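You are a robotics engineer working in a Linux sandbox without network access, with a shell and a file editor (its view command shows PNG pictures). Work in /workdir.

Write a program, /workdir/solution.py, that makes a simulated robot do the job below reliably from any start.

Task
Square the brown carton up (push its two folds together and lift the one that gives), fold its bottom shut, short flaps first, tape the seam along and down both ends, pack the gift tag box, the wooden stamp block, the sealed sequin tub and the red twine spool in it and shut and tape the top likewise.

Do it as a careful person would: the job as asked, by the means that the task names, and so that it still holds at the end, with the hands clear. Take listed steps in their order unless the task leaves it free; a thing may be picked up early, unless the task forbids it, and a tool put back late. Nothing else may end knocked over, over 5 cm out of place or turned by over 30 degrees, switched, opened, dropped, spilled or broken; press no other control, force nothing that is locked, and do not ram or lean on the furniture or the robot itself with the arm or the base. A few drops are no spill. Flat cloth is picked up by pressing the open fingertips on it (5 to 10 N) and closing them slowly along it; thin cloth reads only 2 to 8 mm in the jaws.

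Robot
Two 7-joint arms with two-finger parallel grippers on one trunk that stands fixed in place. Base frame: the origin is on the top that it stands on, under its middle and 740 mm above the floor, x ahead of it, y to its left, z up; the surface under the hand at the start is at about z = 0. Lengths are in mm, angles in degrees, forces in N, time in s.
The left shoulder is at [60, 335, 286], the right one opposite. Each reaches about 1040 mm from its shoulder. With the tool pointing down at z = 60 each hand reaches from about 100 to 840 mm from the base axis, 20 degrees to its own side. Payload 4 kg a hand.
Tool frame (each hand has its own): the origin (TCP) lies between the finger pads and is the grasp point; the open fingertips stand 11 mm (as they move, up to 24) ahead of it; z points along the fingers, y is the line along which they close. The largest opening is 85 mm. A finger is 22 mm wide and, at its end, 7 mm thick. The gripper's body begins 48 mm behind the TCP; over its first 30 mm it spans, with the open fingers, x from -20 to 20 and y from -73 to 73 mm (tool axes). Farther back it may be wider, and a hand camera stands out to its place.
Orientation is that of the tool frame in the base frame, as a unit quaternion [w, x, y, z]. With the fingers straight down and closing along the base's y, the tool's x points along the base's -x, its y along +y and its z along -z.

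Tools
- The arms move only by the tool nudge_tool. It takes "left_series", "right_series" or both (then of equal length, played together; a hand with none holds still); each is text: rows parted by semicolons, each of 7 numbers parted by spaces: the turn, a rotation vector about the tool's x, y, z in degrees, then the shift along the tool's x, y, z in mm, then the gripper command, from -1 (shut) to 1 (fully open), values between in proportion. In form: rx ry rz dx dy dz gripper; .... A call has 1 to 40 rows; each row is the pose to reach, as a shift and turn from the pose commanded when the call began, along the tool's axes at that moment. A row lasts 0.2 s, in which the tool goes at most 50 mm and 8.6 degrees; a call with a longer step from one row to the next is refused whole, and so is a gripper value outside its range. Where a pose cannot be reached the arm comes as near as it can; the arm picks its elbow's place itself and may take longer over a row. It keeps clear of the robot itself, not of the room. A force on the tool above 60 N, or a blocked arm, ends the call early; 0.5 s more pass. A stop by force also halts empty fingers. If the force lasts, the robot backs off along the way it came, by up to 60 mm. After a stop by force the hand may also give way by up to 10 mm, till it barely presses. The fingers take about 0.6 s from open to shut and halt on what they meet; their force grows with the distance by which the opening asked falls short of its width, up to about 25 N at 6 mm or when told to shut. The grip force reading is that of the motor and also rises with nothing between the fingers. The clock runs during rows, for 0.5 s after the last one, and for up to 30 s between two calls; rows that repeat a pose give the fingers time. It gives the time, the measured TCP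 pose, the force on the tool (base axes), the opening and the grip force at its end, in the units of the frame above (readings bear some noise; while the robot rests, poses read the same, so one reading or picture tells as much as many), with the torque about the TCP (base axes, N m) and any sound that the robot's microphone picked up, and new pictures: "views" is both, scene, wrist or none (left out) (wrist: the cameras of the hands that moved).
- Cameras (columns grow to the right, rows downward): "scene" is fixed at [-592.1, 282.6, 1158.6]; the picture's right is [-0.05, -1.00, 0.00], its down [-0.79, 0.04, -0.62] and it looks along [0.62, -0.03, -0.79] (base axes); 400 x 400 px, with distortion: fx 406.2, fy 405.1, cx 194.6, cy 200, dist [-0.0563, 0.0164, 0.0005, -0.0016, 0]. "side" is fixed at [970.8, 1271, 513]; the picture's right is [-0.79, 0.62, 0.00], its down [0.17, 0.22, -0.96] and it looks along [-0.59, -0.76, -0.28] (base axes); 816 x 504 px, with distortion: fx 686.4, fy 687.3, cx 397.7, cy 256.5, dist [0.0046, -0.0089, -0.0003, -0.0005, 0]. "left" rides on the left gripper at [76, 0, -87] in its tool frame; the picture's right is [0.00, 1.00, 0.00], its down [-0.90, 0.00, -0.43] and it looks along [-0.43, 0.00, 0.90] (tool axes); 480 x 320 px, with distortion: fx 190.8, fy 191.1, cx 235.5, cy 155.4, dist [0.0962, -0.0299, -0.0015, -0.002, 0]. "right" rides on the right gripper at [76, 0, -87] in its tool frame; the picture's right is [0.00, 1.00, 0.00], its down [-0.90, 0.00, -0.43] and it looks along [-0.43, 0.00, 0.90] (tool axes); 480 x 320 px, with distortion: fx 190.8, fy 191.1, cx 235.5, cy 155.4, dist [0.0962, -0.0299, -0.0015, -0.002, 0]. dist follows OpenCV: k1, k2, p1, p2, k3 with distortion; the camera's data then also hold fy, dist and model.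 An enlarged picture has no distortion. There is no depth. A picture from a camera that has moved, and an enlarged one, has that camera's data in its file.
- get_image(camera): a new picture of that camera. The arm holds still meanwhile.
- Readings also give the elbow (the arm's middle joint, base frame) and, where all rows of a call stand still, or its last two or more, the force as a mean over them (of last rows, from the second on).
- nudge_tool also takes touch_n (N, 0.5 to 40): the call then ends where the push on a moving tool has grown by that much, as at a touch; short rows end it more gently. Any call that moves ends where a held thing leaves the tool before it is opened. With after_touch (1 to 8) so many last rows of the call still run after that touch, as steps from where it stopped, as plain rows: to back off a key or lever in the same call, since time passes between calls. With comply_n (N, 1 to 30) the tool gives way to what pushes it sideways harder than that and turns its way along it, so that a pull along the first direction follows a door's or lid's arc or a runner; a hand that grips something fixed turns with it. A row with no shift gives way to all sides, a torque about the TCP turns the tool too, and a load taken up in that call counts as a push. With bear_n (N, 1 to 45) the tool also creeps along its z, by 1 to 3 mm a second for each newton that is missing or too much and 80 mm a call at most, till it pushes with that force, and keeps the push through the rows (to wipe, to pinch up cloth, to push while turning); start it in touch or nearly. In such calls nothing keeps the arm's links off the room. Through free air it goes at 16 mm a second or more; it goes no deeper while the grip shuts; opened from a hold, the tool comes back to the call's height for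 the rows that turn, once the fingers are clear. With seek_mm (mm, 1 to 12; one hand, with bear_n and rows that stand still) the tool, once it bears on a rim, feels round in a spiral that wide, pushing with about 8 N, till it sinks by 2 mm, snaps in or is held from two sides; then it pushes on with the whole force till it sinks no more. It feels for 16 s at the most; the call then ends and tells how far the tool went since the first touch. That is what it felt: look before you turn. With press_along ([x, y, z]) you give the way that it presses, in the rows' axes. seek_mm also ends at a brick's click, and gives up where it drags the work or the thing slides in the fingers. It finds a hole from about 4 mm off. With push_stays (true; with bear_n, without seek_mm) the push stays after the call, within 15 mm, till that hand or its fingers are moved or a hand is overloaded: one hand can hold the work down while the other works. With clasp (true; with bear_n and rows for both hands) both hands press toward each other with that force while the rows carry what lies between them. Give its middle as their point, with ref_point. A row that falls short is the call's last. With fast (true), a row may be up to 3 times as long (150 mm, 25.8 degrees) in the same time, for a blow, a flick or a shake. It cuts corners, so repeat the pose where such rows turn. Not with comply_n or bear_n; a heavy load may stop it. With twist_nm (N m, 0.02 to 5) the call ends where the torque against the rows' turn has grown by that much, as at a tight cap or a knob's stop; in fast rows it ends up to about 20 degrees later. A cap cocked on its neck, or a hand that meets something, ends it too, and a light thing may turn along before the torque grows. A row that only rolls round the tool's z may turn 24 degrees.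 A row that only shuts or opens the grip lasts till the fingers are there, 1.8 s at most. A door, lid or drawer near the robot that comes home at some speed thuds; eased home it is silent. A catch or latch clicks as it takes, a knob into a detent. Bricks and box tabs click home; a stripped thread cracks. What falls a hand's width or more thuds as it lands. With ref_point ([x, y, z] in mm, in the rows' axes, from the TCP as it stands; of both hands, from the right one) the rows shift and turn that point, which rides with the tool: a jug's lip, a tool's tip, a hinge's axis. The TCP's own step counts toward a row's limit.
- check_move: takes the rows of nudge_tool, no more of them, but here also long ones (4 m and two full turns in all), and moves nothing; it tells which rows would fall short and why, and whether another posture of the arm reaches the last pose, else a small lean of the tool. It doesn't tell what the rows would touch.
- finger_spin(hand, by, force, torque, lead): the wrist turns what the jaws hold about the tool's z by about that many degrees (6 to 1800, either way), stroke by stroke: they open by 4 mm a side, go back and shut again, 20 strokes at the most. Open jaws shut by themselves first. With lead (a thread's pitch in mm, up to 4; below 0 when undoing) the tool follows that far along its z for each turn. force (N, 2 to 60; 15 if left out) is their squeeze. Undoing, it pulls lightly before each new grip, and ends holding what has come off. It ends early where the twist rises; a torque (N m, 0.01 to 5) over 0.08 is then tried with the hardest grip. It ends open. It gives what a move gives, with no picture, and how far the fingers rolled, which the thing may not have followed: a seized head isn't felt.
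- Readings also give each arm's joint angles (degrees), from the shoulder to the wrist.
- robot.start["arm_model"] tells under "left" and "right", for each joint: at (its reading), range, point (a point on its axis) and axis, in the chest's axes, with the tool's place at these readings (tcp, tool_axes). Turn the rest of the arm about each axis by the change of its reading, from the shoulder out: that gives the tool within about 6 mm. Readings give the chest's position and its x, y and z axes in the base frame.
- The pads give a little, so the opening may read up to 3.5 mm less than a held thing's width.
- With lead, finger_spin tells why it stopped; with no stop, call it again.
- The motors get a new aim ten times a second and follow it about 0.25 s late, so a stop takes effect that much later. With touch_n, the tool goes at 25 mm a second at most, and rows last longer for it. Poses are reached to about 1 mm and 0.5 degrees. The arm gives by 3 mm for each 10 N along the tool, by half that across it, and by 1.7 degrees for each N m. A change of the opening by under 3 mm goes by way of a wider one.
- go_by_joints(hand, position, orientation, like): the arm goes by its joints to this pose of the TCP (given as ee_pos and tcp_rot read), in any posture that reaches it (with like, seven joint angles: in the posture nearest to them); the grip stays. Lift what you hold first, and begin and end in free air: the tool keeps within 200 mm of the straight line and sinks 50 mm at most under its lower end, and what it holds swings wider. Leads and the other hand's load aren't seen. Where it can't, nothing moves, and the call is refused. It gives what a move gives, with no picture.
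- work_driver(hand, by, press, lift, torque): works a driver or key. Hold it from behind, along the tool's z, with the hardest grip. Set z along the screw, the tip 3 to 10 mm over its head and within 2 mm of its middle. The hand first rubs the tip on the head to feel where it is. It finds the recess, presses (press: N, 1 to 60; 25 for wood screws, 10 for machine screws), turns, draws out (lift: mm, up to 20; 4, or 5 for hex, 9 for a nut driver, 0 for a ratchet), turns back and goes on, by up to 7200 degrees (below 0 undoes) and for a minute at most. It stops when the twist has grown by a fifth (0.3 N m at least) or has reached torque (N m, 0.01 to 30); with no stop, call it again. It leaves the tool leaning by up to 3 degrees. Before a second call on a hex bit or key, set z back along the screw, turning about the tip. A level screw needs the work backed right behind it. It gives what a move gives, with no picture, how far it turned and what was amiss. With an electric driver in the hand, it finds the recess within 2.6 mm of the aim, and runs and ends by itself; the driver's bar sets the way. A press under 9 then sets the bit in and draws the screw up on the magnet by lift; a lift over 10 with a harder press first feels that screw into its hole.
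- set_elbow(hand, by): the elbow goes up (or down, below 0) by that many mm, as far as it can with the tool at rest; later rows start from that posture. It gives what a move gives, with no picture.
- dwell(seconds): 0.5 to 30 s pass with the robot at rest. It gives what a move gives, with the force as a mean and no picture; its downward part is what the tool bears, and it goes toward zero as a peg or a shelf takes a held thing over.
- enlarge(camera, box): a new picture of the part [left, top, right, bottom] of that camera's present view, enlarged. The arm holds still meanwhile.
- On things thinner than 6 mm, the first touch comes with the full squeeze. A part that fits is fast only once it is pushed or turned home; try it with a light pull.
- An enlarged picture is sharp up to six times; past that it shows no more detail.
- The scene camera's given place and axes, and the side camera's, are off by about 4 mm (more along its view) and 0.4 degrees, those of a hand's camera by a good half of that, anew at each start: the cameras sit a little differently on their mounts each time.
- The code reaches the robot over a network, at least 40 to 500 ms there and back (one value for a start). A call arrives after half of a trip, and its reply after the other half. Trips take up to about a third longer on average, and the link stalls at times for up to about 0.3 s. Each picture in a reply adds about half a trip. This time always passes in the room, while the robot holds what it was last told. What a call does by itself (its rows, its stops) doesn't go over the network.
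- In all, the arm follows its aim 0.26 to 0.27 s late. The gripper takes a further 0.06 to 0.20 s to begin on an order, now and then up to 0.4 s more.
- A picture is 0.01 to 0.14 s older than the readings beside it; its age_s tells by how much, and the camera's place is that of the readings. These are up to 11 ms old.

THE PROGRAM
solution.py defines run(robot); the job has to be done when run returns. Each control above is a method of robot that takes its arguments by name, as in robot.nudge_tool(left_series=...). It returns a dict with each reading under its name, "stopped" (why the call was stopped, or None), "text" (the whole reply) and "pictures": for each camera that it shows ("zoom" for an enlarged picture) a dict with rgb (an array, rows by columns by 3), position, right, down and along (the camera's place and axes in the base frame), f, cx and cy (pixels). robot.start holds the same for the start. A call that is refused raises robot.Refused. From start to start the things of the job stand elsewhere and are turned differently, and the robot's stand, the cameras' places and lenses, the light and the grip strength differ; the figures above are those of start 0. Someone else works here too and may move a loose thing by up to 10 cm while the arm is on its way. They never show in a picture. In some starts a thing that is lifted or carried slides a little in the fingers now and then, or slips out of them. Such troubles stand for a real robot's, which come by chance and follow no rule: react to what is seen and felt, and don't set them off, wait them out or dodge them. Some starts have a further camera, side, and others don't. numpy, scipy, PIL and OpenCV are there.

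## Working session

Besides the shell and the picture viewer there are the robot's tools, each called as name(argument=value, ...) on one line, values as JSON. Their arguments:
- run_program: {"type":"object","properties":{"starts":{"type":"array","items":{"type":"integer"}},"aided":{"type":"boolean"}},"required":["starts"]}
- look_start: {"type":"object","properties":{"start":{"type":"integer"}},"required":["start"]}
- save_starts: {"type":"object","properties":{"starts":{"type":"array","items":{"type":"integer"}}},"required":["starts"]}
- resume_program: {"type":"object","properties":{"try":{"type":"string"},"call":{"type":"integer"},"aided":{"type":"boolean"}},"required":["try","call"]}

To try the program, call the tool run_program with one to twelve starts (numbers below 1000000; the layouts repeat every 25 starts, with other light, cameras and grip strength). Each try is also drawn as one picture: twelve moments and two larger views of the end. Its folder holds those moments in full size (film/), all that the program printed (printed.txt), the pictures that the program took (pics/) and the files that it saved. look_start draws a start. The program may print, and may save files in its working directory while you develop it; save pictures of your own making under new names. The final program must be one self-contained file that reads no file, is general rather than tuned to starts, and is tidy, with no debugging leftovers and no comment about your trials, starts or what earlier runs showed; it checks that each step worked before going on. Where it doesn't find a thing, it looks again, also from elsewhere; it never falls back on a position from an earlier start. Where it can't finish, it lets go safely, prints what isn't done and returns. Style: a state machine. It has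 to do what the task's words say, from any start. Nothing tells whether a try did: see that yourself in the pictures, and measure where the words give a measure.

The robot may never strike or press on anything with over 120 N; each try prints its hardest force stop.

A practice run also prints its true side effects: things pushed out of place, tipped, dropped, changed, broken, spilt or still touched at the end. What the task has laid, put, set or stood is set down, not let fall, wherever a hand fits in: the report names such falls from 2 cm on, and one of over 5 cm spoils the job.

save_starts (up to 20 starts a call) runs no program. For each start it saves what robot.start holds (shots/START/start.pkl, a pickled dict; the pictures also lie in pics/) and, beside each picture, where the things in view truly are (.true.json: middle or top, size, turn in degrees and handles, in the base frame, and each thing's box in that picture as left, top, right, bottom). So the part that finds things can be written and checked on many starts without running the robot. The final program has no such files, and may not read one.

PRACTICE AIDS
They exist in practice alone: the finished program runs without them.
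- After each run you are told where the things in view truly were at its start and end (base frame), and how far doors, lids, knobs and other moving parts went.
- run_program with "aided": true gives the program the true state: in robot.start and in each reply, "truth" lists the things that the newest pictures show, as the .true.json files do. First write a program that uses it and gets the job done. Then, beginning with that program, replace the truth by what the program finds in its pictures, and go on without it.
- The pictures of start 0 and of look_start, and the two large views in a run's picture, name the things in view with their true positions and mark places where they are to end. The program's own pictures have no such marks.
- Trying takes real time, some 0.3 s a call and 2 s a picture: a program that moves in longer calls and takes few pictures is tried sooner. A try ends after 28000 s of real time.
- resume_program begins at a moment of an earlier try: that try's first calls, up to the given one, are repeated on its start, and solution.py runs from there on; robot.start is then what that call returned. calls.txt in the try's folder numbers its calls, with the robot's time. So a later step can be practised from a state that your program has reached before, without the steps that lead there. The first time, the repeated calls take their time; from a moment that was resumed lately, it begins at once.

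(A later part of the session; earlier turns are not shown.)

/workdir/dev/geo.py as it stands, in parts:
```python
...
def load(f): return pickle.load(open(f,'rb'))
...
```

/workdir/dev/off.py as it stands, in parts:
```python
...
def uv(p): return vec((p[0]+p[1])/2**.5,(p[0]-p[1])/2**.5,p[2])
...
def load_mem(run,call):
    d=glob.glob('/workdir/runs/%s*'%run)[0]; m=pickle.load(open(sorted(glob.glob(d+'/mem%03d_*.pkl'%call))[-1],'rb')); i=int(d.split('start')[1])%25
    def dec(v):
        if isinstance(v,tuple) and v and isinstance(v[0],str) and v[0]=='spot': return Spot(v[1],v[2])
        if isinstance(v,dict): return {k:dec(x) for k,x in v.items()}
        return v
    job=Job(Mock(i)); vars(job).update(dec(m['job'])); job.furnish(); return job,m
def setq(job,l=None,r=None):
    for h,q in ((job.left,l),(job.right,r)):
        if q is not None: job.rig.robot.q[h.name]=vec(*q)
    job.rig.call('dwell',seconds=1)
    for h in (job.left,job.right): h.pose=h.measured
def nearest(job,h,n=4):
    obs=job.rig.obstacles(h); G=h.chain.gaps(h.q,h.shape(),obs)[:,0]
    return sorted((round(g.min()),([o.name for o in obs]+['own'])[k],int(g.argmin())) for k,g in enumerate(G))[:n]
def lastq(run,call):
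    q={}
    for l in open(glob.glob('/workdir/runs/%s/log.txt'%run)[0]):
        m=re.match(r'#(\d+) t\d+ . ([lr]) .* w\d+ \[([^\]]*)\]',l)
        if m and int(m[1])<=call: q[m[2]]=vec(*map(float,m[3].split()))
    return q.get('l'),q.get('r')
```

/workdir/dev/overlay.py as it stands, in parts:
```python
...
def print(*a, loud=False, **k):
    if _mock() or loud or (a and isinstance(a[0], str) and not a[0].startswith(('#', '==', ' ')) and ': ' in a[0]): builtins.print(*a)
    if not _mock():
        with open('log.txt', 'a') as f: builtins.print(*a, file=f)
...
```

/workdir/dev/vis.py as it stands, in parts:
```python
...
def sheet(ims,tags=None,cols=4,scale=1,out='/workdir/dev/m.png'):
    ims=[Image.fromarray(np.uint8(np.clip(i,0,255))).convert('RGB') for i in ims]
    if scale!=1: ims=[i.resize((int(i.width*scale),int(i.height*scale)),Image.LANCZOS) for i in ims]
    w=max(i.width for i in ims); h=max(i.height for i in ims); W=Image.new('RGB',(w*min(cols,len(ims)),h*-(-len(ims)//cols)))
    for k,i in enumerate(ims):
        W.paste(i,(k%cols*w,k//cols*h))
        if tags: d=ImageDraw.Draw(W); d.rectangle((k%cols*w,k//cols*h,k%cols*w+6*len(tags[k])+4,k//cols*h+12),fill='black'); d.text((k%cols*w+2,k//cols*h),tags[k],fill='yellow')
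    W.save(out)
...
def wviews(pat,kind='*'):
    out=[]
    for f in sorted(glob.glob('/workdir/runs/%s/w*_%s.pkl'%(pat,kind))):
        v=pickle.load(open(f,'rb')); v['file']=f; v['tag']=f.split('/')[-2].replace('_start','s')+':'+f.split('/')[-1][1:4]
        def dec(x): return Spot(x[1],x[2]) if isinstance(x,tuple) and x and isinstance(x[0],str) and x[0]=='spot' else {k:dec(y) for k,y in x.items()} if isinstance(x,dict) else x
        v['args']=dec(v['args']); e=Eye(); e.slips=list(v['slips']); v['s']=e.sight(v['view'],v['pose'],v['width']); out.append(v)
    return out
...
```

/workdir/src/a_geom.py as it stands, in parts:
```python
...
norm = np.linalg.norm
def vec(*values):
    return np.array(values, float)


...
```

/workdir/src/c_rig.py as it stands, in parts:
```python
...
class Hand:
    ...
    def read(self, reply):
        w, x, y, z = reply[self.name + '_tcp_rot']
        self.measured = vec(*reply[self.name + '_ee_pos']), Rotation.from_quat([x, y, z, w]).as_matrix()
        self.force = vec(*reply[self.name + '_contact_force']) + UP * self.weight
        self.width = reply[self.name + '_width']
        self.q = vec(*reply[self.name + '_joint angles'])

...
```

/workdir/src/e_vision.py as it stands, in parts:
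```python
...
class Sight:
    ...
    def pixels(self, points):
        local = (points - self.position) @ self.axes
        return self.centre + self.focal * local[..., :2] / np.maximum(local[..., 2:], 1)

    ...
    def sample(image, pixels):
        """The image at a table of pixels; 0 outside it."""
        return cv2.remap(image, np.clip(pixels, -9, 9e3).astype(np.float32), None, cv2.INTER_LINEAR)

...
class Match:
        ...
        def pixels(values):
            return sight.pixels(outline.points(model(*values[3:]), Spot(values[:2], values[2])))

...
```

```bash
cd /workdir && grep -A18 '== take_gun at call 512' runs/071_start122/log.txt | cut -c1-300; grep -A32 '== take_gun at call 546' runs/071_start122/log.txt | cut -c1-300; grep -B14 -A3 'slipped' runs/067_start111/log.txt | cut -c1-300
```

```text
== take_gun at call 512, t 1223 cpu 148
#513 t1229 n l [ 456.4 -452.6  351.5] F [-0.1  0.   0.7] w84 [ 60  -9 147  92  16  92 -76]  
#514 t1232 n l [ 201.9 -554.5  315.3] F [-0.5 -0.2  0. ] w84 [ 26 -21 148  89  30  93 -98]  
#515 t1234 n l [ -70.2 -436.6  268.8] F [0.6 0.6 0.5] w84 [  -8  -33  150   86   43   94 -120]  
#516 t1236 n l [-204.4 -166.3  220.9] F [ 0.5 -0.8  1. ] w84 [ -40  -45  153   83   57   95 -141]  
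    seen tape gun  [-205.3 -165. ] yaw -40.2  share 0.85 n 127 err [ 4.5 -2.   0.8]
#518 t1238 n l [-204.1 -135.   141.1] F [ 0.4 -0.2 -0.4] w52 [ -42  -51  155   89   61   87 -148]  
#519 t1240 n l [-202.6 -135.7   80.8] F [ 0.3 -0.3  0.5] w52 [ -42  -57  156   90   63   82 -153]  
#520 t1242 n l [-203.4 -135.3   31.3] F [ 0.4 -0.1 -0.1] w52 [ -41  -62  158   89   65   80 -157]  
#521 t1244 n l [-203.1 -135.2   31.5] F [1.2 1.3 1.7] w23 [ -41  -62  158   89   65   80 -157]  
#522 t1246 n l [-201.3 -134.7  132.2] F [-1.8  0.   4.1] w0 [ -42  -51  155   90   61   86 -150]  stopped in row 9 (left hand): the held thing left the tool
take_gun: the load slipped out of the fingers
== recover at call 522, t 1246 cpu 149
    truth: carton [422, 112, 52] yaw -139 tilt 90, back B=90, back T=90.2, front B=90.1, front T=90.3, left T=90, right T=90
#524 t1249 n r [212.3 288.2 307.8] F [ 0.9 -0.1 -0.8] w85 [ -61  -19 -108  105   12   55  141]  
#525 t1250 g r [210.9 287.2 308.1] F [ 0.1 -0.8  0.5] w85 [ -58  -23 -101  105    7   55  146]  
#526 t1252 n r [142.1 380.4 341.5] F [-0.4 -0.5  1.4] w85 [-56 -20 -89 105  13  64 144]  
#527 t1260 n l [298.3  77.4 410.2] F [-0.4 -0.4  0.3] w85 [ -26  -28  -33  104  -23   83 -141]  
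#528 t1262 n l [218.9  92.5 386.3] F [0.6 0.7 0.1] w85 [ -23  -27  -43  105  -27   83 -142]  
== take_gun at call 546, t 1303 cpu 166
#547 t1310 n l [-217.9 -170.2  220.3] F [-0.8  0.1  0.6] w85 [   7  -68 -100   73  -16   80  -85]  
#548 t1312 g l [-218.7 -168.1  220.6] F [-0.2 -0.2  0.3] w85 [   6  -65 -106   74  -11   79  -89]  
    seen tape gun  [-219.4 -166.1] yaw -35.9  share 0.81 n 121 err [ 4.1 -1.5  0.1]
#550 t1314 n l [-214.4 -135.8  141.6] F [ 0.1  1.1 -0.2] w52 [   4  -70 -109   80  -14   69  -91]  
#551 t1315 n l [-215.1 -137.5   80.3] F [-0.1  0.2  0. ] w52 [   3  -76 -112   81  -18   65  -93]  
#552 t1317 n l [-214.  -136.8   30.7] F [-0.5 -0.1  0.1] w52 [   2  -80 -113   80  -21   62  -95]  
#553 t1319 n l [-214.  -136.8   30.8] F [ 0.6 -0.3 -0.5] w23 [   2  -80 -113   80  -21   62  -95]  
#554 t1322 n l [-215.7 -136.8  191.9] F [-0.5 -0.1 -0.1] w23 [   4  -66 -107   78  -11   72  -89]  
== hold_seam at call 554, t 1322 cpu 167
#555 t1330 n r [-70.   62.8 312.1] F [-0.4 -0.9  0.2] w85 [ 63 -25 -22 124 162 -63  33]  
#556 t1332 g r [-70.6  62.9 311.1] F [-1.1 -0.2  0.3] w85 [ 52 -27 -27 125 156 -65  41]  
#557 t1332 n r [-32.5  65.  330.5] F [0.  0.3 0.2] w85 [ 47 -26 -27 121 158 -65  36]  
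#558 t1333 n r [  1.4  53.9 354.7] F [-0.6  0.2  0.1] w85 [ 41 -24 -35 114 163 -65  28]  
#559 t1335 g r [  1.2  54.2 355.7] F [ 0.1 -0.8  0.7] w85 [ 28 -28 -38 114 155 -68  38]  
#560 t1336 n r [ 32.1  38.9 374.1] F [0.8 0.8 0.2] w85 [ 21 -26 -48 108 159 -68  31]  
#561 t1337 n r [ 63.4  23.  387.4] F [ 0.6  0.1 -0.4] w85 [ 12 -23 -59 102 163 -68  24]  
#562 t1338 g r [ 63.9  22.5 387.9] F [0.2 0.5 1.2] w85 [  3 -29 -58 101 154 -72  34]  
#563 t1341 n r [375.   54.3 384.8] F [0.2 0.6 0. ] w85 [ -90  -42 -108   51  131  -94   25]  
#564 t1342 g r [374.1  53.  385.6] F [ 0.2  0.2 -0.1] w85 [ -94  -37 -126   51  144  -89   20]  
    seen carton upright [422.5  37.3] yaw 41.1 [78.  78.8 90.  89.7] share 0.97 n 149 err [-1.4 -2.   0.1]
    truth: carton [422, 112, 52] yaw -139 tilt 90, back B=90, back T=90.2, front B=90.1, front T=90.3, left T=90, left wall=87.4, right T=90
tilt 0
#566 t1346 n r [379.9 277.2 330.9] F [ 0.4 -1.5  1.3] w85 [-103  -42 -116   58  153  -87   14]  
#567 t1352 n l [ 75.2 -26.5 371.6] F [0.7 0.1 4.4] w0 [  17  -68  -53  115  -14   68 -154]  heard: thud, thud | stopped in row 23 (left hand): the held thing left the tool heard: thud, thud | stopped in row 23 (left hand): the held thing left the tool; the commanded pose is now the measured 
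hold_seam: the load slipped out of the fingers
== recover at call 567, t 1352 cpu 175
    truth: carton [422, 112, 52] yaw -139 tilt 90, back T=90.2, front B=90.1, front T=90.3, left T=90, left wall=87.4, right T=90
#569 t1355 n l [218.1  90.6 384.2] F [ 0.4 -0.6 -0.2] w85 [  -4  -20  -37  106  -19   78 -154]  
    seen leaflet  [205.6 246.7] yaw 52.3  share 0.88 n 248 err [1.4 1.3 0.3]
== review at call 570, t 1355 cpu 177
#571 t1359 n l [423.6  38.3 393.5] F [-0.8 -0.6  0.7] w85 [ -12   -6  -21   95   -2   90 -132]  
#572 t1360 g l [422.1  37.8 392.8] F [-0.1 -0.2 -0.3] w85 [ -19   -6  -27   96   -3   90 -131]  
#167 t389 n l [-195.   -90.7   81.4] F [-0.9  0.4 -0.9] w52 [   4  -71 -114   95  -14   46  -87]  
#168 t392 n l [-196.7  -89.7   31.9] F [ 0.6 -0.8  0.7] w52 [   3  -76 -117   95  -18   44  -89]  
#169 t393 n l [-196.7  -89.9   32. ] F [-0.2  0.4 -0.5] w22 [   3  -76 -117   95  -18   43  -89]  
#170 t396 n l [-201.7  -91.6  193.1] F [-0.6  0.4 -0.1] w22 [   5  -60 -108   91   -7   56  -83]  
== hold_seam at call 170, t 396 cpu 58
#171 t398 n r [347.5  63.2 397.1] F [ 0.5 -0.1  0.6] w85 [ -91  -43 -101   49  124 -104   52]  
#172 t400 g r [347.3  64.5 398. ] F [ 0.4 -0.4 -0.6] w85 [ -95  -38 -121   49  139  -98   46]  
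#173 t401 n r [366.5  62.7 458.5] F [-0.6 -0.8  0.3] w85 [ -98  -39 -118   35  136 -104   18]  
#174 t403 g r [366.6  63.4 461.4] F [-0.4  0.4  0.8] w85 [-101  -37 -130   34  145 -103   14]  
    seen carton bottom up [414.2  45.1] yaw 43.6 [80.6 79.2 52.5 57.3] share 0.89 n 174 err [-3.4 -1.4  0.6]
    truth: carton [419, -33, 127] yaw -137 tilt 90, back B=53.2, back T=1.8, front B=52.3, left B=87.9, left wall=90.8, right B=87.8
tilt 0
#176 t407 n r [405.8 197.8 400.6] F [-0.4  0.3  0.6] w85 [-109  -43 -126   35  151 -102   21]  
#177 t418 n l [125.9  27.8 332.2] F [0.8 0.4 3.9] w0 [  -1  -70  -44  124  -30   66 -156]  heard: thud | stopped in row 34 (left hand): the held thing left the tool heard: thud | stopped in row 34 (left hand): the held thing left the tool; the commanded pose is now the measured one
hold_seam: the load slipped out of the fingers
== recover at call 177, t 418 cpu 64
    truth: carton [419, -33, 127] yaw -137 tilt 90, back B=53.2, front B=52.3, left B=87.9, left wall=90.8, right B=87.8
== over at call 178, t 418 recover
```

```bash
cd /workdir && cat > dev/jumps.py <<'EOF'
import glob,pickle,numpy as np,sys
for d in sorted(glob.glob('/workdir/runs/'+sys.argv[1])):
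    last={}
    states=sorted((int(f.split('/')[-1][3:6]),f.split('/')[-1][7:-4]) for f in glob.glob(d+'/mem*.pkl'))
    for f in sorted(glob.glob(d+'/w*.pkl')):
        v=pickle.load(open(f,'rb')); n=int(f.split('/')[-1][1:4])
        for name,t in v['truth'].items():
            if 'centre' not in t or 'flap' in name or 'wall' in name: continue
            p=np.array(t['centre'],float)
            if name in last and np.linalg.norm(p-last[name][0])>14:
                S={s for k,s in states if last[name][1]<=k<=n}|{[s for k,s in states if k<=last[name][1]][-1]}
                exp={'brown carton':{'place_flat','square_up','roll','make_way','centre_carton'},'order tray':{'clear_tray','return_tray'},'teal tape gun':{'take_gun','put_gun_down','tape','bring_gun','return_gun','hold_seam'},'carton leaflet':{'shift_leaflet'}}.get(name,{'clear_tray','pick','stow','make_way'})
                if not S&exp: print(d.split('/')[-1],name,last[name][1],n,np.round(p-last[name][0]),S)
            last[name]=(p,n)
EOF
python3 dev/jumps.py '0[67]*' | head -40; grep -A24 '== square_up at call 49' runs/071_start118/log.txt | cut -c1-250;  grep -A14 '== square_up at call 80' runs/071_start118/log.txt | cut -c1-250
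```

```text
067_start106 teal tape gun 509 525 [  -5. -280.    0.] {'make_way', 'review'}
070_start123 teal tape gun 469 488 [ -68. -285.    0.] {'make_way', 'review'}
071_start101 brown carton 111 141 [14. -5.  0.] {'fold_long', 'review', 'take_gun'}
071_start108 gift tag box 413 439 [17. -9.  0.] {'put_gun_down', 'tape'}
071_start108 wooden stamp block 413 439 [ 18. -10.   0.] {'put_gun_down', 'tape'}
071_start108 gift tag box 460 474 [-30.  16.   0.] {'review', 'centre_carton', 'take_gun'}
071_start108 wooden stamp block 460 474 [-30.  17.   0.] {'review', 'centre_carton', 'take_gun'}
071_start108 sealed sequin tub 460 474 [-19.   4.   0.] {'review', 'centre_carton', 'take_gun'}
071_start108 red twine spool 460 474 [-23.   9.   0.] {'review', 'centre_carton', 'take_gun'}
== square_up at call 49, t 135 cpu 20
#50 t138 n l [552.2  26.5 153.1] F [-0.4  0.8  0.4] w42 [ 15  19  28 118 -13  46 -22]  
#51 t139 g l [551.8  29.3 153.2] F [-0.1  0.6  0.3] w42 [ 11  19  22 118 -10  45 -26]  
#52 t142 n r [133.1  17.3 153.3] F [-0.2 -0.2  1. ] w41 [ -67  -32 -133  105  -28   56  -10]  
#53 t144 n l [550.8  27.9  30.7] F [ 0.4 -0.1  0.4] w42 [  4  35  14 125 -20  23 -17]  
#54 t145 n l [552.   28.9  22.3] F [-0.1 -0.4  1.3] w42 [  3  36  13 125 -21  21 -17]  stopped in row 1 (left hand): touch
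#55 t146 n l [551.1  28.4  24.5] F [-0.6  0.1  0.5] w42 [  3  36  13 125 -20  22 -17]  
#56 t147 n r [129.5  18.3  29.2] F [-0.3  0.1  0.3] w41 [ -74  -44 -143  112  -42   38    1]  
#57 t148 n r [131.7  17.   22.3] F [ 0.1 -0.4  0.2] w42 [ -75  -44 -144  112  -43   38    2]  stopped in row 1 (right hand): touch
#58 t149 n r [131.5  17.   24.1] F [-0.6 -0.4  0.4] w42 [ -75  -44 -144  112  -42   38    2]  
#59 t150 n l [536.8  27.9  23.9] F [ 0.5 -0.4  0.8] w42 [  4  35  13 127 -21  20 -18]  
#60 t152 n r [148.1  17.7  23.7] F [ 0.9 -0.5  0. ] w42 [ -76  -45 -143  110  -42   40    2]  stopped in row 1 (right hand): touch
#61 t158 n r [180.5  16.9  77.7] F [-28.3   1.    9.1] w42 [ -78  -44 -138   98  -37   56   -1] oF [29.3 -0.5 -1.1] 
#62 t160 n l [541.1  30.   23.6] F [5.2 0.1 1. ] w42 [  4  35  13 126 -21  20 -17]  
#62 t160 n r [197.9  21.7 115.3] F [-4.7 -0.3  3. ] w42 [ -73  -39 -133  102  -35   51   -2]  
#63 t166 n l [485.9  27.3 170.3] F [23.1  0.7  0.9] w42 [ -3  28  15 107 -20  74 -15]  
#63 t166 n r [286.4  23.3 164.1] F [-22.7   0.6  -1.9] w42 [ -70  -38 -128   99  -33   40   -2]  
#64 t173 d l [485.9  27.2 170.4] F [22.8  0.1  1.1] w42 [ -3  28  15 107 -20  74 -15] oF [-24.1   1.1  -2.8] 
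#64 t173 d r [286.4  23.1 164.1] F [-24.1   1.1  -2.8] w42 [ -70  -38 -128   99  -33   40   -2] oF [22.8  0.1  1.1] 
#65 t174 n l [501.3  27.4 137. ] F [ 0.6 -0.5  0.2] w42 [ -4  32  15 106 -21  70 -13]  
#65 t174 n r [284.1  23.8 171. ] F [0.1 0.1 2.6] w42 [ -71  -38 -128   97  -33   43   -3]  
#66 t178 n l [555.9  30.5  25.3] F [-0.1  0.3  0.7] w42 [ -9  49  13 100 -24  61  -7]  
#66 t178 n r [233.4  22.8 164.2] F [0.5 0.5 0.2] w42 [ -64  -34 -126  106  -31   39   -6]  
#67 t180 n l [616.2  32.2 205.8] F [-0.3 -0.6 -0.3] w42 [-11  38  16  80 -18  91 -14]  
== check_square at call 67, t 180 cpu 21
== square_up at call 80, t 204 cpu 28
#81 t207 n l [546.3  30.7 152. ] F [-0.4  0.6  0.5] w43 [-34  28 -31 108   8  57 -44]  
#82 t214 n r [228.6  19.3 287.7] F [-0.4  0.8 -0.1] w42 [ -78  -33 -130   75  -25   84  -10]  
#83 t215 g r [229.4  20.1 288.9] F [-0.1 -0.9  0.2] w42 [ -81  -31 -136   75  -21   82  -13]  
#84 t216 n l [547.   28.4  33.9] F [ 0.2 -0.4  0.3] w43 [-28  41 -24 115  16  37 -48]  
#85 t217 n l [548.6  28.2  24. ] F [0.8 0.4 1.7] w43 [-28  42 -24 115  16  36 -49]  stopped in row 1 (left hand): touch
#86 t218 n l [549.1  28.6  26.2] F [-0.3 -0.1 -0.3] w43 [-28  42 -24 115  16  36 -49]  
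#87 t220 n r [228.5  20.2 158. ] F [0.1 0.8 0.4] w42 [ -82  -38 -139   89  -27   63   -8]  
#88 t222 n l [535.1  28.2  27.4] F [-0.3 -0.3  0.4] w43 [-27  41 -24 117  16  34 -50]  
#89 t224 n r [254.8  19.7 157.3] F [-0.4 -0.2 -1. ] w42 [ -84  -41 -139   84  -28   65   -7]  stopped in row 1 (right hand): touch
#90 t229 n l [484.5  29.  168.3] F [ 2.5 -0.7 -1. ] w44 [-37  32 -35 107   0  68 -40]  stopped in row 22 (right hand): the arm was blocked
#90 t229 n r [225.6  24.  148.1] F [-4.1  1.   0.7] w43 [ -73  -36 -134   99  -28   49   -8]  
square_up: stopped in row 22 (right hand): the arm was blocked
== recover at call 90, t 229 cpu 28
    truth: carton [375, 28, 8] yaw -136 tilt 3, left wall=83.5
```

```bash
cd /workdir && grep -h '^opened' runs/0[67]*/log.txt | awk '{printf "%.0f ", $2}'; echo; for r in runs/07*; do echo -n "$(basename $r): "; grep -A1 -m1 'seen carton  .*\[[6-9][0-9]\.' $r/log.txt | tr '\n' ' ' | sed 's/  */ /g' | cut -c1-200;  echo -n '   '; grep -h 'left wall' $r/log.txt | sed 's/.*left wall=\([0-9.]*\).*/\1/' | tr '\n' ' '; echo; done
```

```text
55 90 91 77 79 81 92 89 83 91 80 91 90 91 91 91 84 90 91 91 90 73 90 89 91 91 
070_start100:  seen carton [424.3 21.6] yaw 45.2 [81.] share 0.93 n 132 err [ 0.8 1.8 -0.8] truth: carton [424, 23, 2] yaw -134 tilt 0, left wall=81.1 
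   2 2 81.1 89.9 90.1 90.1 87.5 87.5 87.5 87.4 87.4 
070_start101:    2 
070_start102:  seen carton [452.1 -15.8] yaw 45.0 [92.] share 0.96 n 128 err [ 6.6 -2.6 0. ] truth: carton [445, -18, 2] yaw -135 tilt 0, left wall=91.5 
   2 2 2 91.5 86.3 88.3 90.3 90.3 87.5 87.5 87.5 87.5 87.5 87.5 87.5 87.4 87.4 
070_start103:  seen carton [399.1 -1.6] yaw 45.3 [89.4] share 0.90 n 122 err [ 1.1 0.9 -0.7] truth: carton [398, -1, 2] yaw -134 tilt 0, left wall=89.7 
   2 2 2 89.7 89.5 90.3 90.3 87.5 87.5 87.4 87.4 
070_start107:  seen carton [413.5 6.5] yaw 43.8 [83.] share 0.93 n 124 err [ 3.4 -0.8 -0.2] truth: carton [410, 6, 2] yaw -136 tilt 0, left wall=84.1 
   2 2 84.1 89.6 90.4 90.4 87.7 87.7 87.6 87.6 
070_start108:  seen carton [452.6 -39.5] yaw 44.6 [91.3] share 0.91 n 122 err [ 1.4 -0.1 -0.4] truth: carton [451, -40, 2] yaw -135 tilt 0, left wall=91.4 
   2 2 2 91.4 89.5 90.3 90.3 87.8 87.8 87.8 87.8 87.8 87.8 87.8 87.8 
070_start109:  seen carton [423.6 -9.5] yaw 46.7 [80.4] share 0.90 n 129 err [-0.6 1.1 -0.3] truth: carton [424, -8, 2] yaw -133 tilt 0, left wall=80.7 
   2 2 80.7 89.4 90.8 90.8 87.5 87.5 87.4 87.4 87.4 
070_start110:  seen carton [460.1 -25.1] yaw 46.8 [91.1] share 0.95 n 131 err [ 2.6 0.2 -0.2] truth: carton [457, -25, 2] yaw -133 tilt 0, left wall=91.2 
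   2 2 2 91.2 89.2 90.3 90.3 88 88 88 88 88 88 87.9 87.9 87.9 
070_start112:  seen carton [375.7 -8.9] yaw 46.5 [90.4] share 0.88 n 115 err [2.3 0.4 0.5] truth: carton [373, -8, 2] yaw -134 tilt 0, left wall=91.2 
   2 2 91.2 89.7 90.5 90.5 87.5 87.5 87.5 87.4 
070_start113:    2 
070_start122:    2 
070_start123:  seen carton [388.3 31. ] yaw 48.9 [91.] share 0.95 n 126 err [ 3. 0.6 -0.1] truth: carton [385, 32, 2] yaw -131 tilt 0, left wall=90.9 
   2 2 90.9 86.6 88.1 89.7 89.7 87.5 87.5 87.5 87.5 87.5 87.4 87.4 87.4 
071_start101:  seen carton [443.5 -6.5] yaw 44.8 [91.3] share 0.98 n 128 err [ 0.1 -1.3 -0.2] truth: carton [443, -8, 2] yaw -135 tilt 0, left wall=91.2 
   2 2 2 91.2 87.5 90.8 90.8 87.8 87.7 87.7 87.7 87.7 
071_start108:  seen carton [445.7 -24.8] yaw 44.2 [91.3] share 0.94 n 124 err [ 1.6 -0.6 0.2] truth: carton [444, -25, 2] yaw -136 tilt 0, left wall=91.2 
   2 2 2 91.2 87.4 90.5 90.5 87.9 87.8 87.8 87.8 87.8 87.8 87.8 87.8 
071_start113:  seen carton [421.7 -1.8] yaw 44.2 [83.9] share 0.91 n 130 err [4.4 1.9 0.2] truth: carton [417, 0, 2] yaw -136 tilt 0, left wall=84.1 
   2 2 84.1 89.1 90.2 90.2 87.5 87.4 87.4 87.4 87.4 
071_start114:  seen carton [392.4 -1.5] yaw 50.1 [90.3] share 0.92 n 121 err [1.4 0.7 0.1] truth: carton [391, -1, 2] yaw -130 tilt 0, left wall=90.9 
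   2 2 90.9 88.8 91 91 87.5 87.5 87.4 87.4 87.4 
071_start115:  seen carton [385.3 -7.1] yaw 43.2 [90.9] share 0.94 n 119 err [3.4 0.1 0.2] truth: carton [382, -7, 2] yaw -137 tilt 0, left wall=91.2 
   2 2 91.2 89.7 90.6 90.6 87.5 87.4 87.4 87.4 
071_start116:  seen carton [452.5 -9.7] yaw 44.2 [90.9] share 0.95 n 128 err [3.5 0.5 0.2] truth: carton [449, -9, 2] yaw -136 tilt 0, left wall=91.4 
   2 2 2 2 2 91.4 87.8 88.8 88.8 87.5 87.5 87.4 87.4 87.4 
071_start117:  seen carton [407.3 1.9] yaw 43.3 [89.9] share 0.90 n 127 err [2.8 1. 0.3] truth: carton [404, 3, 2] yaw -137 tilt 0, left wall=90.4 
   2 2 90.4 87.7 89.1 89.1 87.5 87.5 87.5 87.5 87.5 87.5 87.5 87.5 
071_start118:  seen carton [407.2 25.7] yaw 43.1 [72.6] share 0.95 n 128 truth: left wall=73.9 
   2 2 73.9 73.9 73.9 83.5 64.9 79 79 79.5 
071_start119:  seen carton [396.9 -0.1] yaw 45.4 [90.5] share 0.89 n 120 err [2.4 0.1 0.4] truth: carton [395, 0, 2] yaw -135 tilt 0, left wall=90.9 
   2 2 90.9 88 90.4 90.4 88.2 88.1 88.1 88.1 
071_start120:  seen carton [408.8 -10.3] yaw 46.4 [88.6] share 0.90 n 129 err [ 4.4 1.7 -0.6] truth: carton [404, -8, 2] yaw -133 tilt 0, left wall=88.3 
   2 2 88.3 88.8 90.1 90.1 87.5 87.5 87.4 87.4 87.4 
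071_start121:  seen carton [402.7 -8.1] yaw 46.4 [90.6] share 0.95 n 126 err [ 4. 0.9 -0.6] truth: carton [399, -7, 2] yaw -133 tilt 0, left wall=90.9 
   2 2 90.9 88.5 90.2 90.2 87.5 87.4 87.4 87.4 
071_start122:  seen carton [462.6 -16. ] yaw 44.7 [91.1] share 0.98 n 135 err [ 3. -1. -0.3] truth: carton [460, -17, 2] yaw -135 tilt 0, left wall=91 
   2 2 2 91 88.1 90.6 90.6 87.5 87.5 87.4 87.4 87.4 87.4 87.4 87.4 87.4 87.4 87.4 
```

```bash
cd /workdir && for r in runs/07*; do a=$(grep -m1 '^opened' $r/log.txt | awk '{printf "%.0f", $2}'); [ -z "$a" ] && continue; echo -n "$(basename $r) $a "; awk '/== square_up/{f=1} f&&/^#[0-9]* t[0-9]* d /{print; n++} n==2{exit}' $r/log.txt | sed 's/ oF.*//; s/^#[0-9]* t[0-9]* d //; s/w4.*//' | tr '\n' ' '; echo; done
```

```text
070_start100 81 l [485.5  22.3 170.7] F [23.6 -1.3  1.5]  r [286.3  26.2 161.7] F [-23.7   0.6  -1. ]  
070_start102 92 l [543.3 -21.2 171.1] F [22.6 -1.6  2.4]  r [344.  -19.  154.1] F [-22.1   2.4  -4.4]  
070_start103 89 l [486.6  -0.9 169.9] F [23.7 -1.8  0.9]  r [287.8   3.  162.7] F [-22.9   1.4  -2.8]  
070_start107 83 l [476.7   7.4 170. ] F [24.6  0.7  1.7]  r [278.    2.1 162.5] F [-25.   -0.6  -2.3]  
070_start108 91 l [542.7 -41.6 170.8] F [22.4 -1.9  2.6]  r [343.5 -37.6 152.9] F [-22.7   2.5  -3.8]  
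070_start109 80 l [486.6 -12.4 170.5] F [23.1 -4.2  0.9]  r [288.4  -5.5 163. ] F [-23.9   2.3  -2.6]  
070_start110 91 l [538.5 -28.7 170.5] F [22.6 -2.1  2.6]  r [339.6 -18.  153.9] F [-23.8   2.8  -3.2]  
070_start112 90 l [479.9 -11.5 170.5] F [22.5 -1.8  1.5]  r [280.4  -4.7 162.3] F [-23.5   2.5  -1.9]  
070_start123 91 l [485.6  28.2 171.6] F [24.  -4.8  3.4]  r [288.2  42.6 154.1] F [-25.3   3.4  -4.5]  
071_start101 91 l [543.6  -7.1 170.7] F [23.7 -2.1  2.6]  r [344.1  -5.1 155.8] F [-23.2   1.7  -3.9]  
071_start108 91 l [544.6 -24.9 171.3] F [23.5 -1.4  2.8]  r [345.2 -22.9 153.9] F [-22.6   1.1  -3.6]  
071_start113 84 l [485.9   1.3 169.7] F [23.8 -0.4  1. ]  r [286.2   1.5 163.4] F [-22.8   1.1  -2.1]  
071_start114 90 l [486.8 -10.  170.5] F [23.1 -3.4  1.2]  r [288.6   9.1 161.8] F [-22.6   4.1  -2. ]  
071_start115 91 l [485.1  -1.7 171.4] F [23.3 -2.6  3.1]  r [287.5  -7.1 152.1] F [-24.    2.1  -3.9]  
071_start116 91 l [543.1  -6.6 172.4] F [23.5 -1.1  2.6]  r [344.4  -6.5 153.1] F [-21.9   0.1  -3.7]  
071_start117 90 l [486.6   2.3 171.3] F [23.8  1.1  1.1]  r [286.9  -1.2 162.5] F [-24.3   1.2  -2.7]  
071_start118 73 l [485.9  27.2 170.4] F [22.8  0.1  1.1]  r [286.4  23.1 164.1] F [-24.1   1.1  -2.8]  
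071_start119 90 l [484.9   1.  170.4] F [23.2 -2.   0.8]  r [285.8   3.7 162.4] F [-23.1   1.2  -2.2]  
071_start120 89 l [482.9 -11.7 170.3] F [23.4 -1.9  1.7]  r [283.6  -3.  162. ] F [-23.5   2.2  -3.1]  
071_start121 91 l [481.3 -10.3 170.5] F [24. -1.  1.]  r [282.   -3.  162.5] F [-24.3   1.6  -2.1]  
071_start122 91 l [543.5 -17.4 171.6] F [22.6 -1.5  2.8]  r [344.3 -14.6 154.2] F [-23.5   1.5  -3.7]  
```

```bash
cd /workdir && cat > dev/t.py <<'EOF'
exec(open('/workdir/dev/off.py').read())
job,m=load_mem('071_start118',80)
for call in (63,89,90,107,125):
    setq(job,*lastq('071_start118',call)); print(call,uv(job.left.pose[0]),uv(job.right.pose[0]),nearest(job,job.right),nearest(job,job.left))
EOF
python3 dev/t.py; grep -A12 '== square_up at call 98' runs/071_start118/log.txt | cut -c1-200 | tail -5;  grep -A12 '== square_up at call 116' runs/071_start118/log.txt | cut -c1-200 | tail -5; ls runs/071_start118/s*
```

```text
63 [484.2  25.6 167.9] [283.5  20.7 164.3] [(23, 'mast', 9), (75, 'head', 9), (77, 'other arm', 27), (90, 'pedestal', 34)] [(77, 'other arm', 3), (127, 'other hand', 25), (157, 'bench', 32), (181, 'leaflet', 28)]
89 [537.1  33.6  26.9] [258.4  17.1 158.4] [(46, 'mast', 9), (72, 'other arm', 35), (87, 'pedestal', 34), (107, 'head', 9)] [(15, 'bench', 32), (82, 'other arm', 3), (116, 'gift tag box', 30), (126, 'sealed sequin tub', 23)]
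90 [479.6  26.4 164.9] [225.1  20.4 148.7] [(39, 'mast', 9), (76, 'head', 9), (85, 'other arm', 27), (99, 'pedestal', 34)] [(107, 'other arm', 3), (154, 'bench', 32), (159, 'other hand', 25), (177, 'leaflet', 28)]
107 [455.9   1.9 167.7] [207.1  52.6 151.6] [(78, 'mast', 9), (84, 'head', 9), (118, 'bracket', 34), (120, 'other arm', 27)] [(147, 'other arm', 3), (157, 'bench', 32), (159, 'other hand', 25), (163, 'own', 34)]
125 [424.    7.6 165.9] [175.9  52.  144.2] [(72, 'mast', 9), (78, 'head', 9), (90, 'bracket', 33), (125, 'leaflet', 28)] [(144, 'own', 34), (146, 'other arm', 3), (155, 'bench', 28), (158, 'other hand', 25)]
#106 t264 n r [221.   56.2 149.1] F [-1.1  0.1  0.9] w43 [ -83  -36 -138   95  -28   59   12]  stopped in row 1 (right hand): touch
#107 t269 n l [454.9   1.5 167.8] F [-0.8  0.1 -1. ] w41 [-44  25 -34 117  -7  61 -42]  stopped in row 22 (right hand): the arm was blocked
#107 t269 n r [200.   50.7 145.7] F [ 0.1 -1.5  0.3] w41 [ -76  -30 -135  108  -31   43   14]  
square_up: stopped in row 22 (right hand): the arm was blocked
== recover at call 107, t 269 cpu 34
#124 t305 n r [208.2  53.  161.1] F [-1.   0.3  0.6] w43 [ -78  -36 -132   96  -30   62   12]  stopped in row 1 (right hand): touch
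#125 t310 n l [429.1   9.3 167.3] F [-0.1  0.8 -0.5] w45 [-21  20  -8 121 -18  62 -31]  stopped in row 22 (right hand): the arm was blocked
#125 t310 n r [174.   52.5 146. ] F [ 0.6 -0.6 -0.8] w36 [ -70  -30 -130  112  -34   43   14]  
square_up: stopped in row 22 (right hand): the arm was blocked
== recover at call 125, t 310 cpu 40
runs/071_start118/s073_trouble.png
runs/071_start118/s091_trouble.png
runs/071_start118/s108_trouble.png
runs/071_start118/s126_trouble.png
runs/071_start118/solution.py
runs/071_start118/start.pkl
```

View /workdir/runs/071_start118/s091_trouble.png

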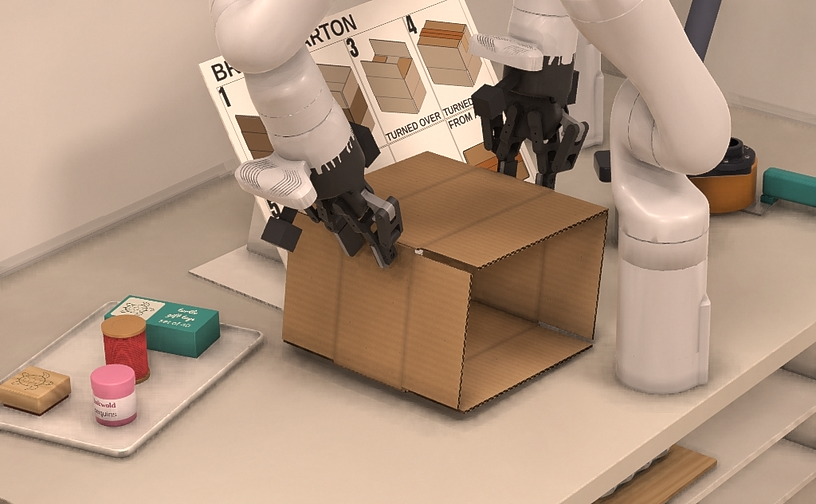

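```bash
cd /workdir && cat > dev/t.py <<'EOF'
exec(open('/workdir/dev/vis.py').read())
ims=[];tags=[]
def crop(v,P,r=75):
    s=v['s']; x,y=s.pixels(P); im=np.clip(s.rgb*170,0,255).astype(np.uint8)
    return cv2.resize(cv2.getRectSubPix(im,(int(2*r*1.3),int(2*r)),(float(x),float(y))),(520,400),interpolation=cv2.INTER_CUBIC)
for pat,kind,k in (('071_start117','take_gun',2),('071_start117','seek_gun',3),('071_start122','seek_gun',4)):
    V=[v for v in wviews(pat,kind) if 'teal tape gun' in v['truth'] and (kind=='take_gun' or int(v['tag'][-3:])>(380 if '117' in pat else 570))]
    V=[v for v in V if v['s'].sample(v['s'].clear,v['s'].pixels(vec(*v['truth']['teal tape gun']['centre']))[None,None])[0,0]>.9]
    V.sort(key=lambda v: norm(v['s'].position-v['truth']['teal tape gun']['centre']))
    for v in V[:k]:
        t=v['truth']['teal tape gun']; d=norm(v['s'].position-t['centre']); ims.append(crop(v,vec(*t['centre']),24000/d+5)); tags.append(v['tag']); print(v['tag'],round(d),{k:x for k,x in t.items() if k!='box'})
sheet(ims,tags,cols=3)
EOF
python3 dev/t.py; ls runs/071_start122/s*png runs/071_start117/s*png
```

```text
071s117:132 317 {'name': 'teal tape gun', 'centre': [-134.0, -77.0, 29.0], 'size': [307.0, 125.0, 58.0], 'yaw': -45.0, 'tilt': 0, 'foot_top_z': [0.0, 58.0], 'handles': [[-213.0, -23.0, 29.0]]}
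071s117:364 317 {'name': 'teal tape gun', 'centre': [-136.0, -78.0, 29.0], 'size': [307.0, 125.0, 58.0], 'yaw': -45.0, 'tilt': 0, 'foot_top_z': [0.0, 58.0], 'handles': [[-214.0, -24.0, 29.0]]}
071s117:432 357 {'name': 'teal tape gun', 'centre': [-273.0, -68.0, 27.0], 'size': [307.0, 125.0, 58.0], 'yaw': -104.0, 'tilt': 176, 'foot_top_z': [-13.0, 68.0], 'handles': [[-233.0, 18.0, 21.0]]}
071s117:560 358 {'name': 'teal tape gun', 'centre': [-273.0, -68.0, 27.0], 'size': [307.0, 125.0, 58.0], 'yaw': -104.0, 'tilt': 176, 'foot_top_z': [-13.0, 68.0], 'handles': [[-233.0, 18.0, 21.0]]}
071s117:390 359 {'name': 'teal tape gun', 'centre': [-273.0, -68.0, 27.0], 'size': [307.0, 125.0, 58.0], 'yaw': -104.0, 'tilt': 176, 'foot_top_z': [-13.0, 68.0], 'handles': [[-233.0, 18.0, 21.0]]}
071s122:613 341 {'name': 'teal tape gun', 'centre': [-75.0, 179.0, 49.0], 'size': [307.0, 125.0, 58.0], 'yaw': -27.0, 'tilt': 90, 'foot_top_z': [-65.0, 163.0], 'handles': [[-158.0, 221.0, 31.0]]}
071s122:651 349 {'name': 'teal tape gun', 'centre': [-75.0, 179.0, 49.0], 'size': [307.0, 125.0, 58.0], 'yaw': -27.0, 'tilt': 90, 'foot_top_z': [-65.0, 163.0], 'handles': [[-158.0, 221.0, 31.0]]}
071s122:691 349 {'name': 'teal tape gun', 'centre': [-75.0, 179.0, 49.0], 'size': [307.0, 125.0, 58.0], 'yaw': -27.0, 'tilt': 90, 'foot_top_z': [-65.0, 163.0], 'handles': [[-158.0, 221.0, 31.0]]}
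071s122:575 372 {'name': 'teal tape gun', 'centre': [-75.0, 179.0, 49.0], 'size': [307.0, 125.0, 58.0], 'yaw': -27.0, 'tilt': 90, 'foot_top_z': [-65.0, 163.0], 'handles': [[-158.0, 221.0, 31.0]]}
runs/071_start117/s374_trouble.png
runs/071_start117/s448_trouble.png
runs/071_start117/s526_trouble.png
runs/071_start117/s584_trouble.png
runs/071_start122/s523_trouble.png
runs/071_start122/s568_trouble.png
runs/071_start122/s640_trouble.png
runs/071_start122/s725_trouble.png
```

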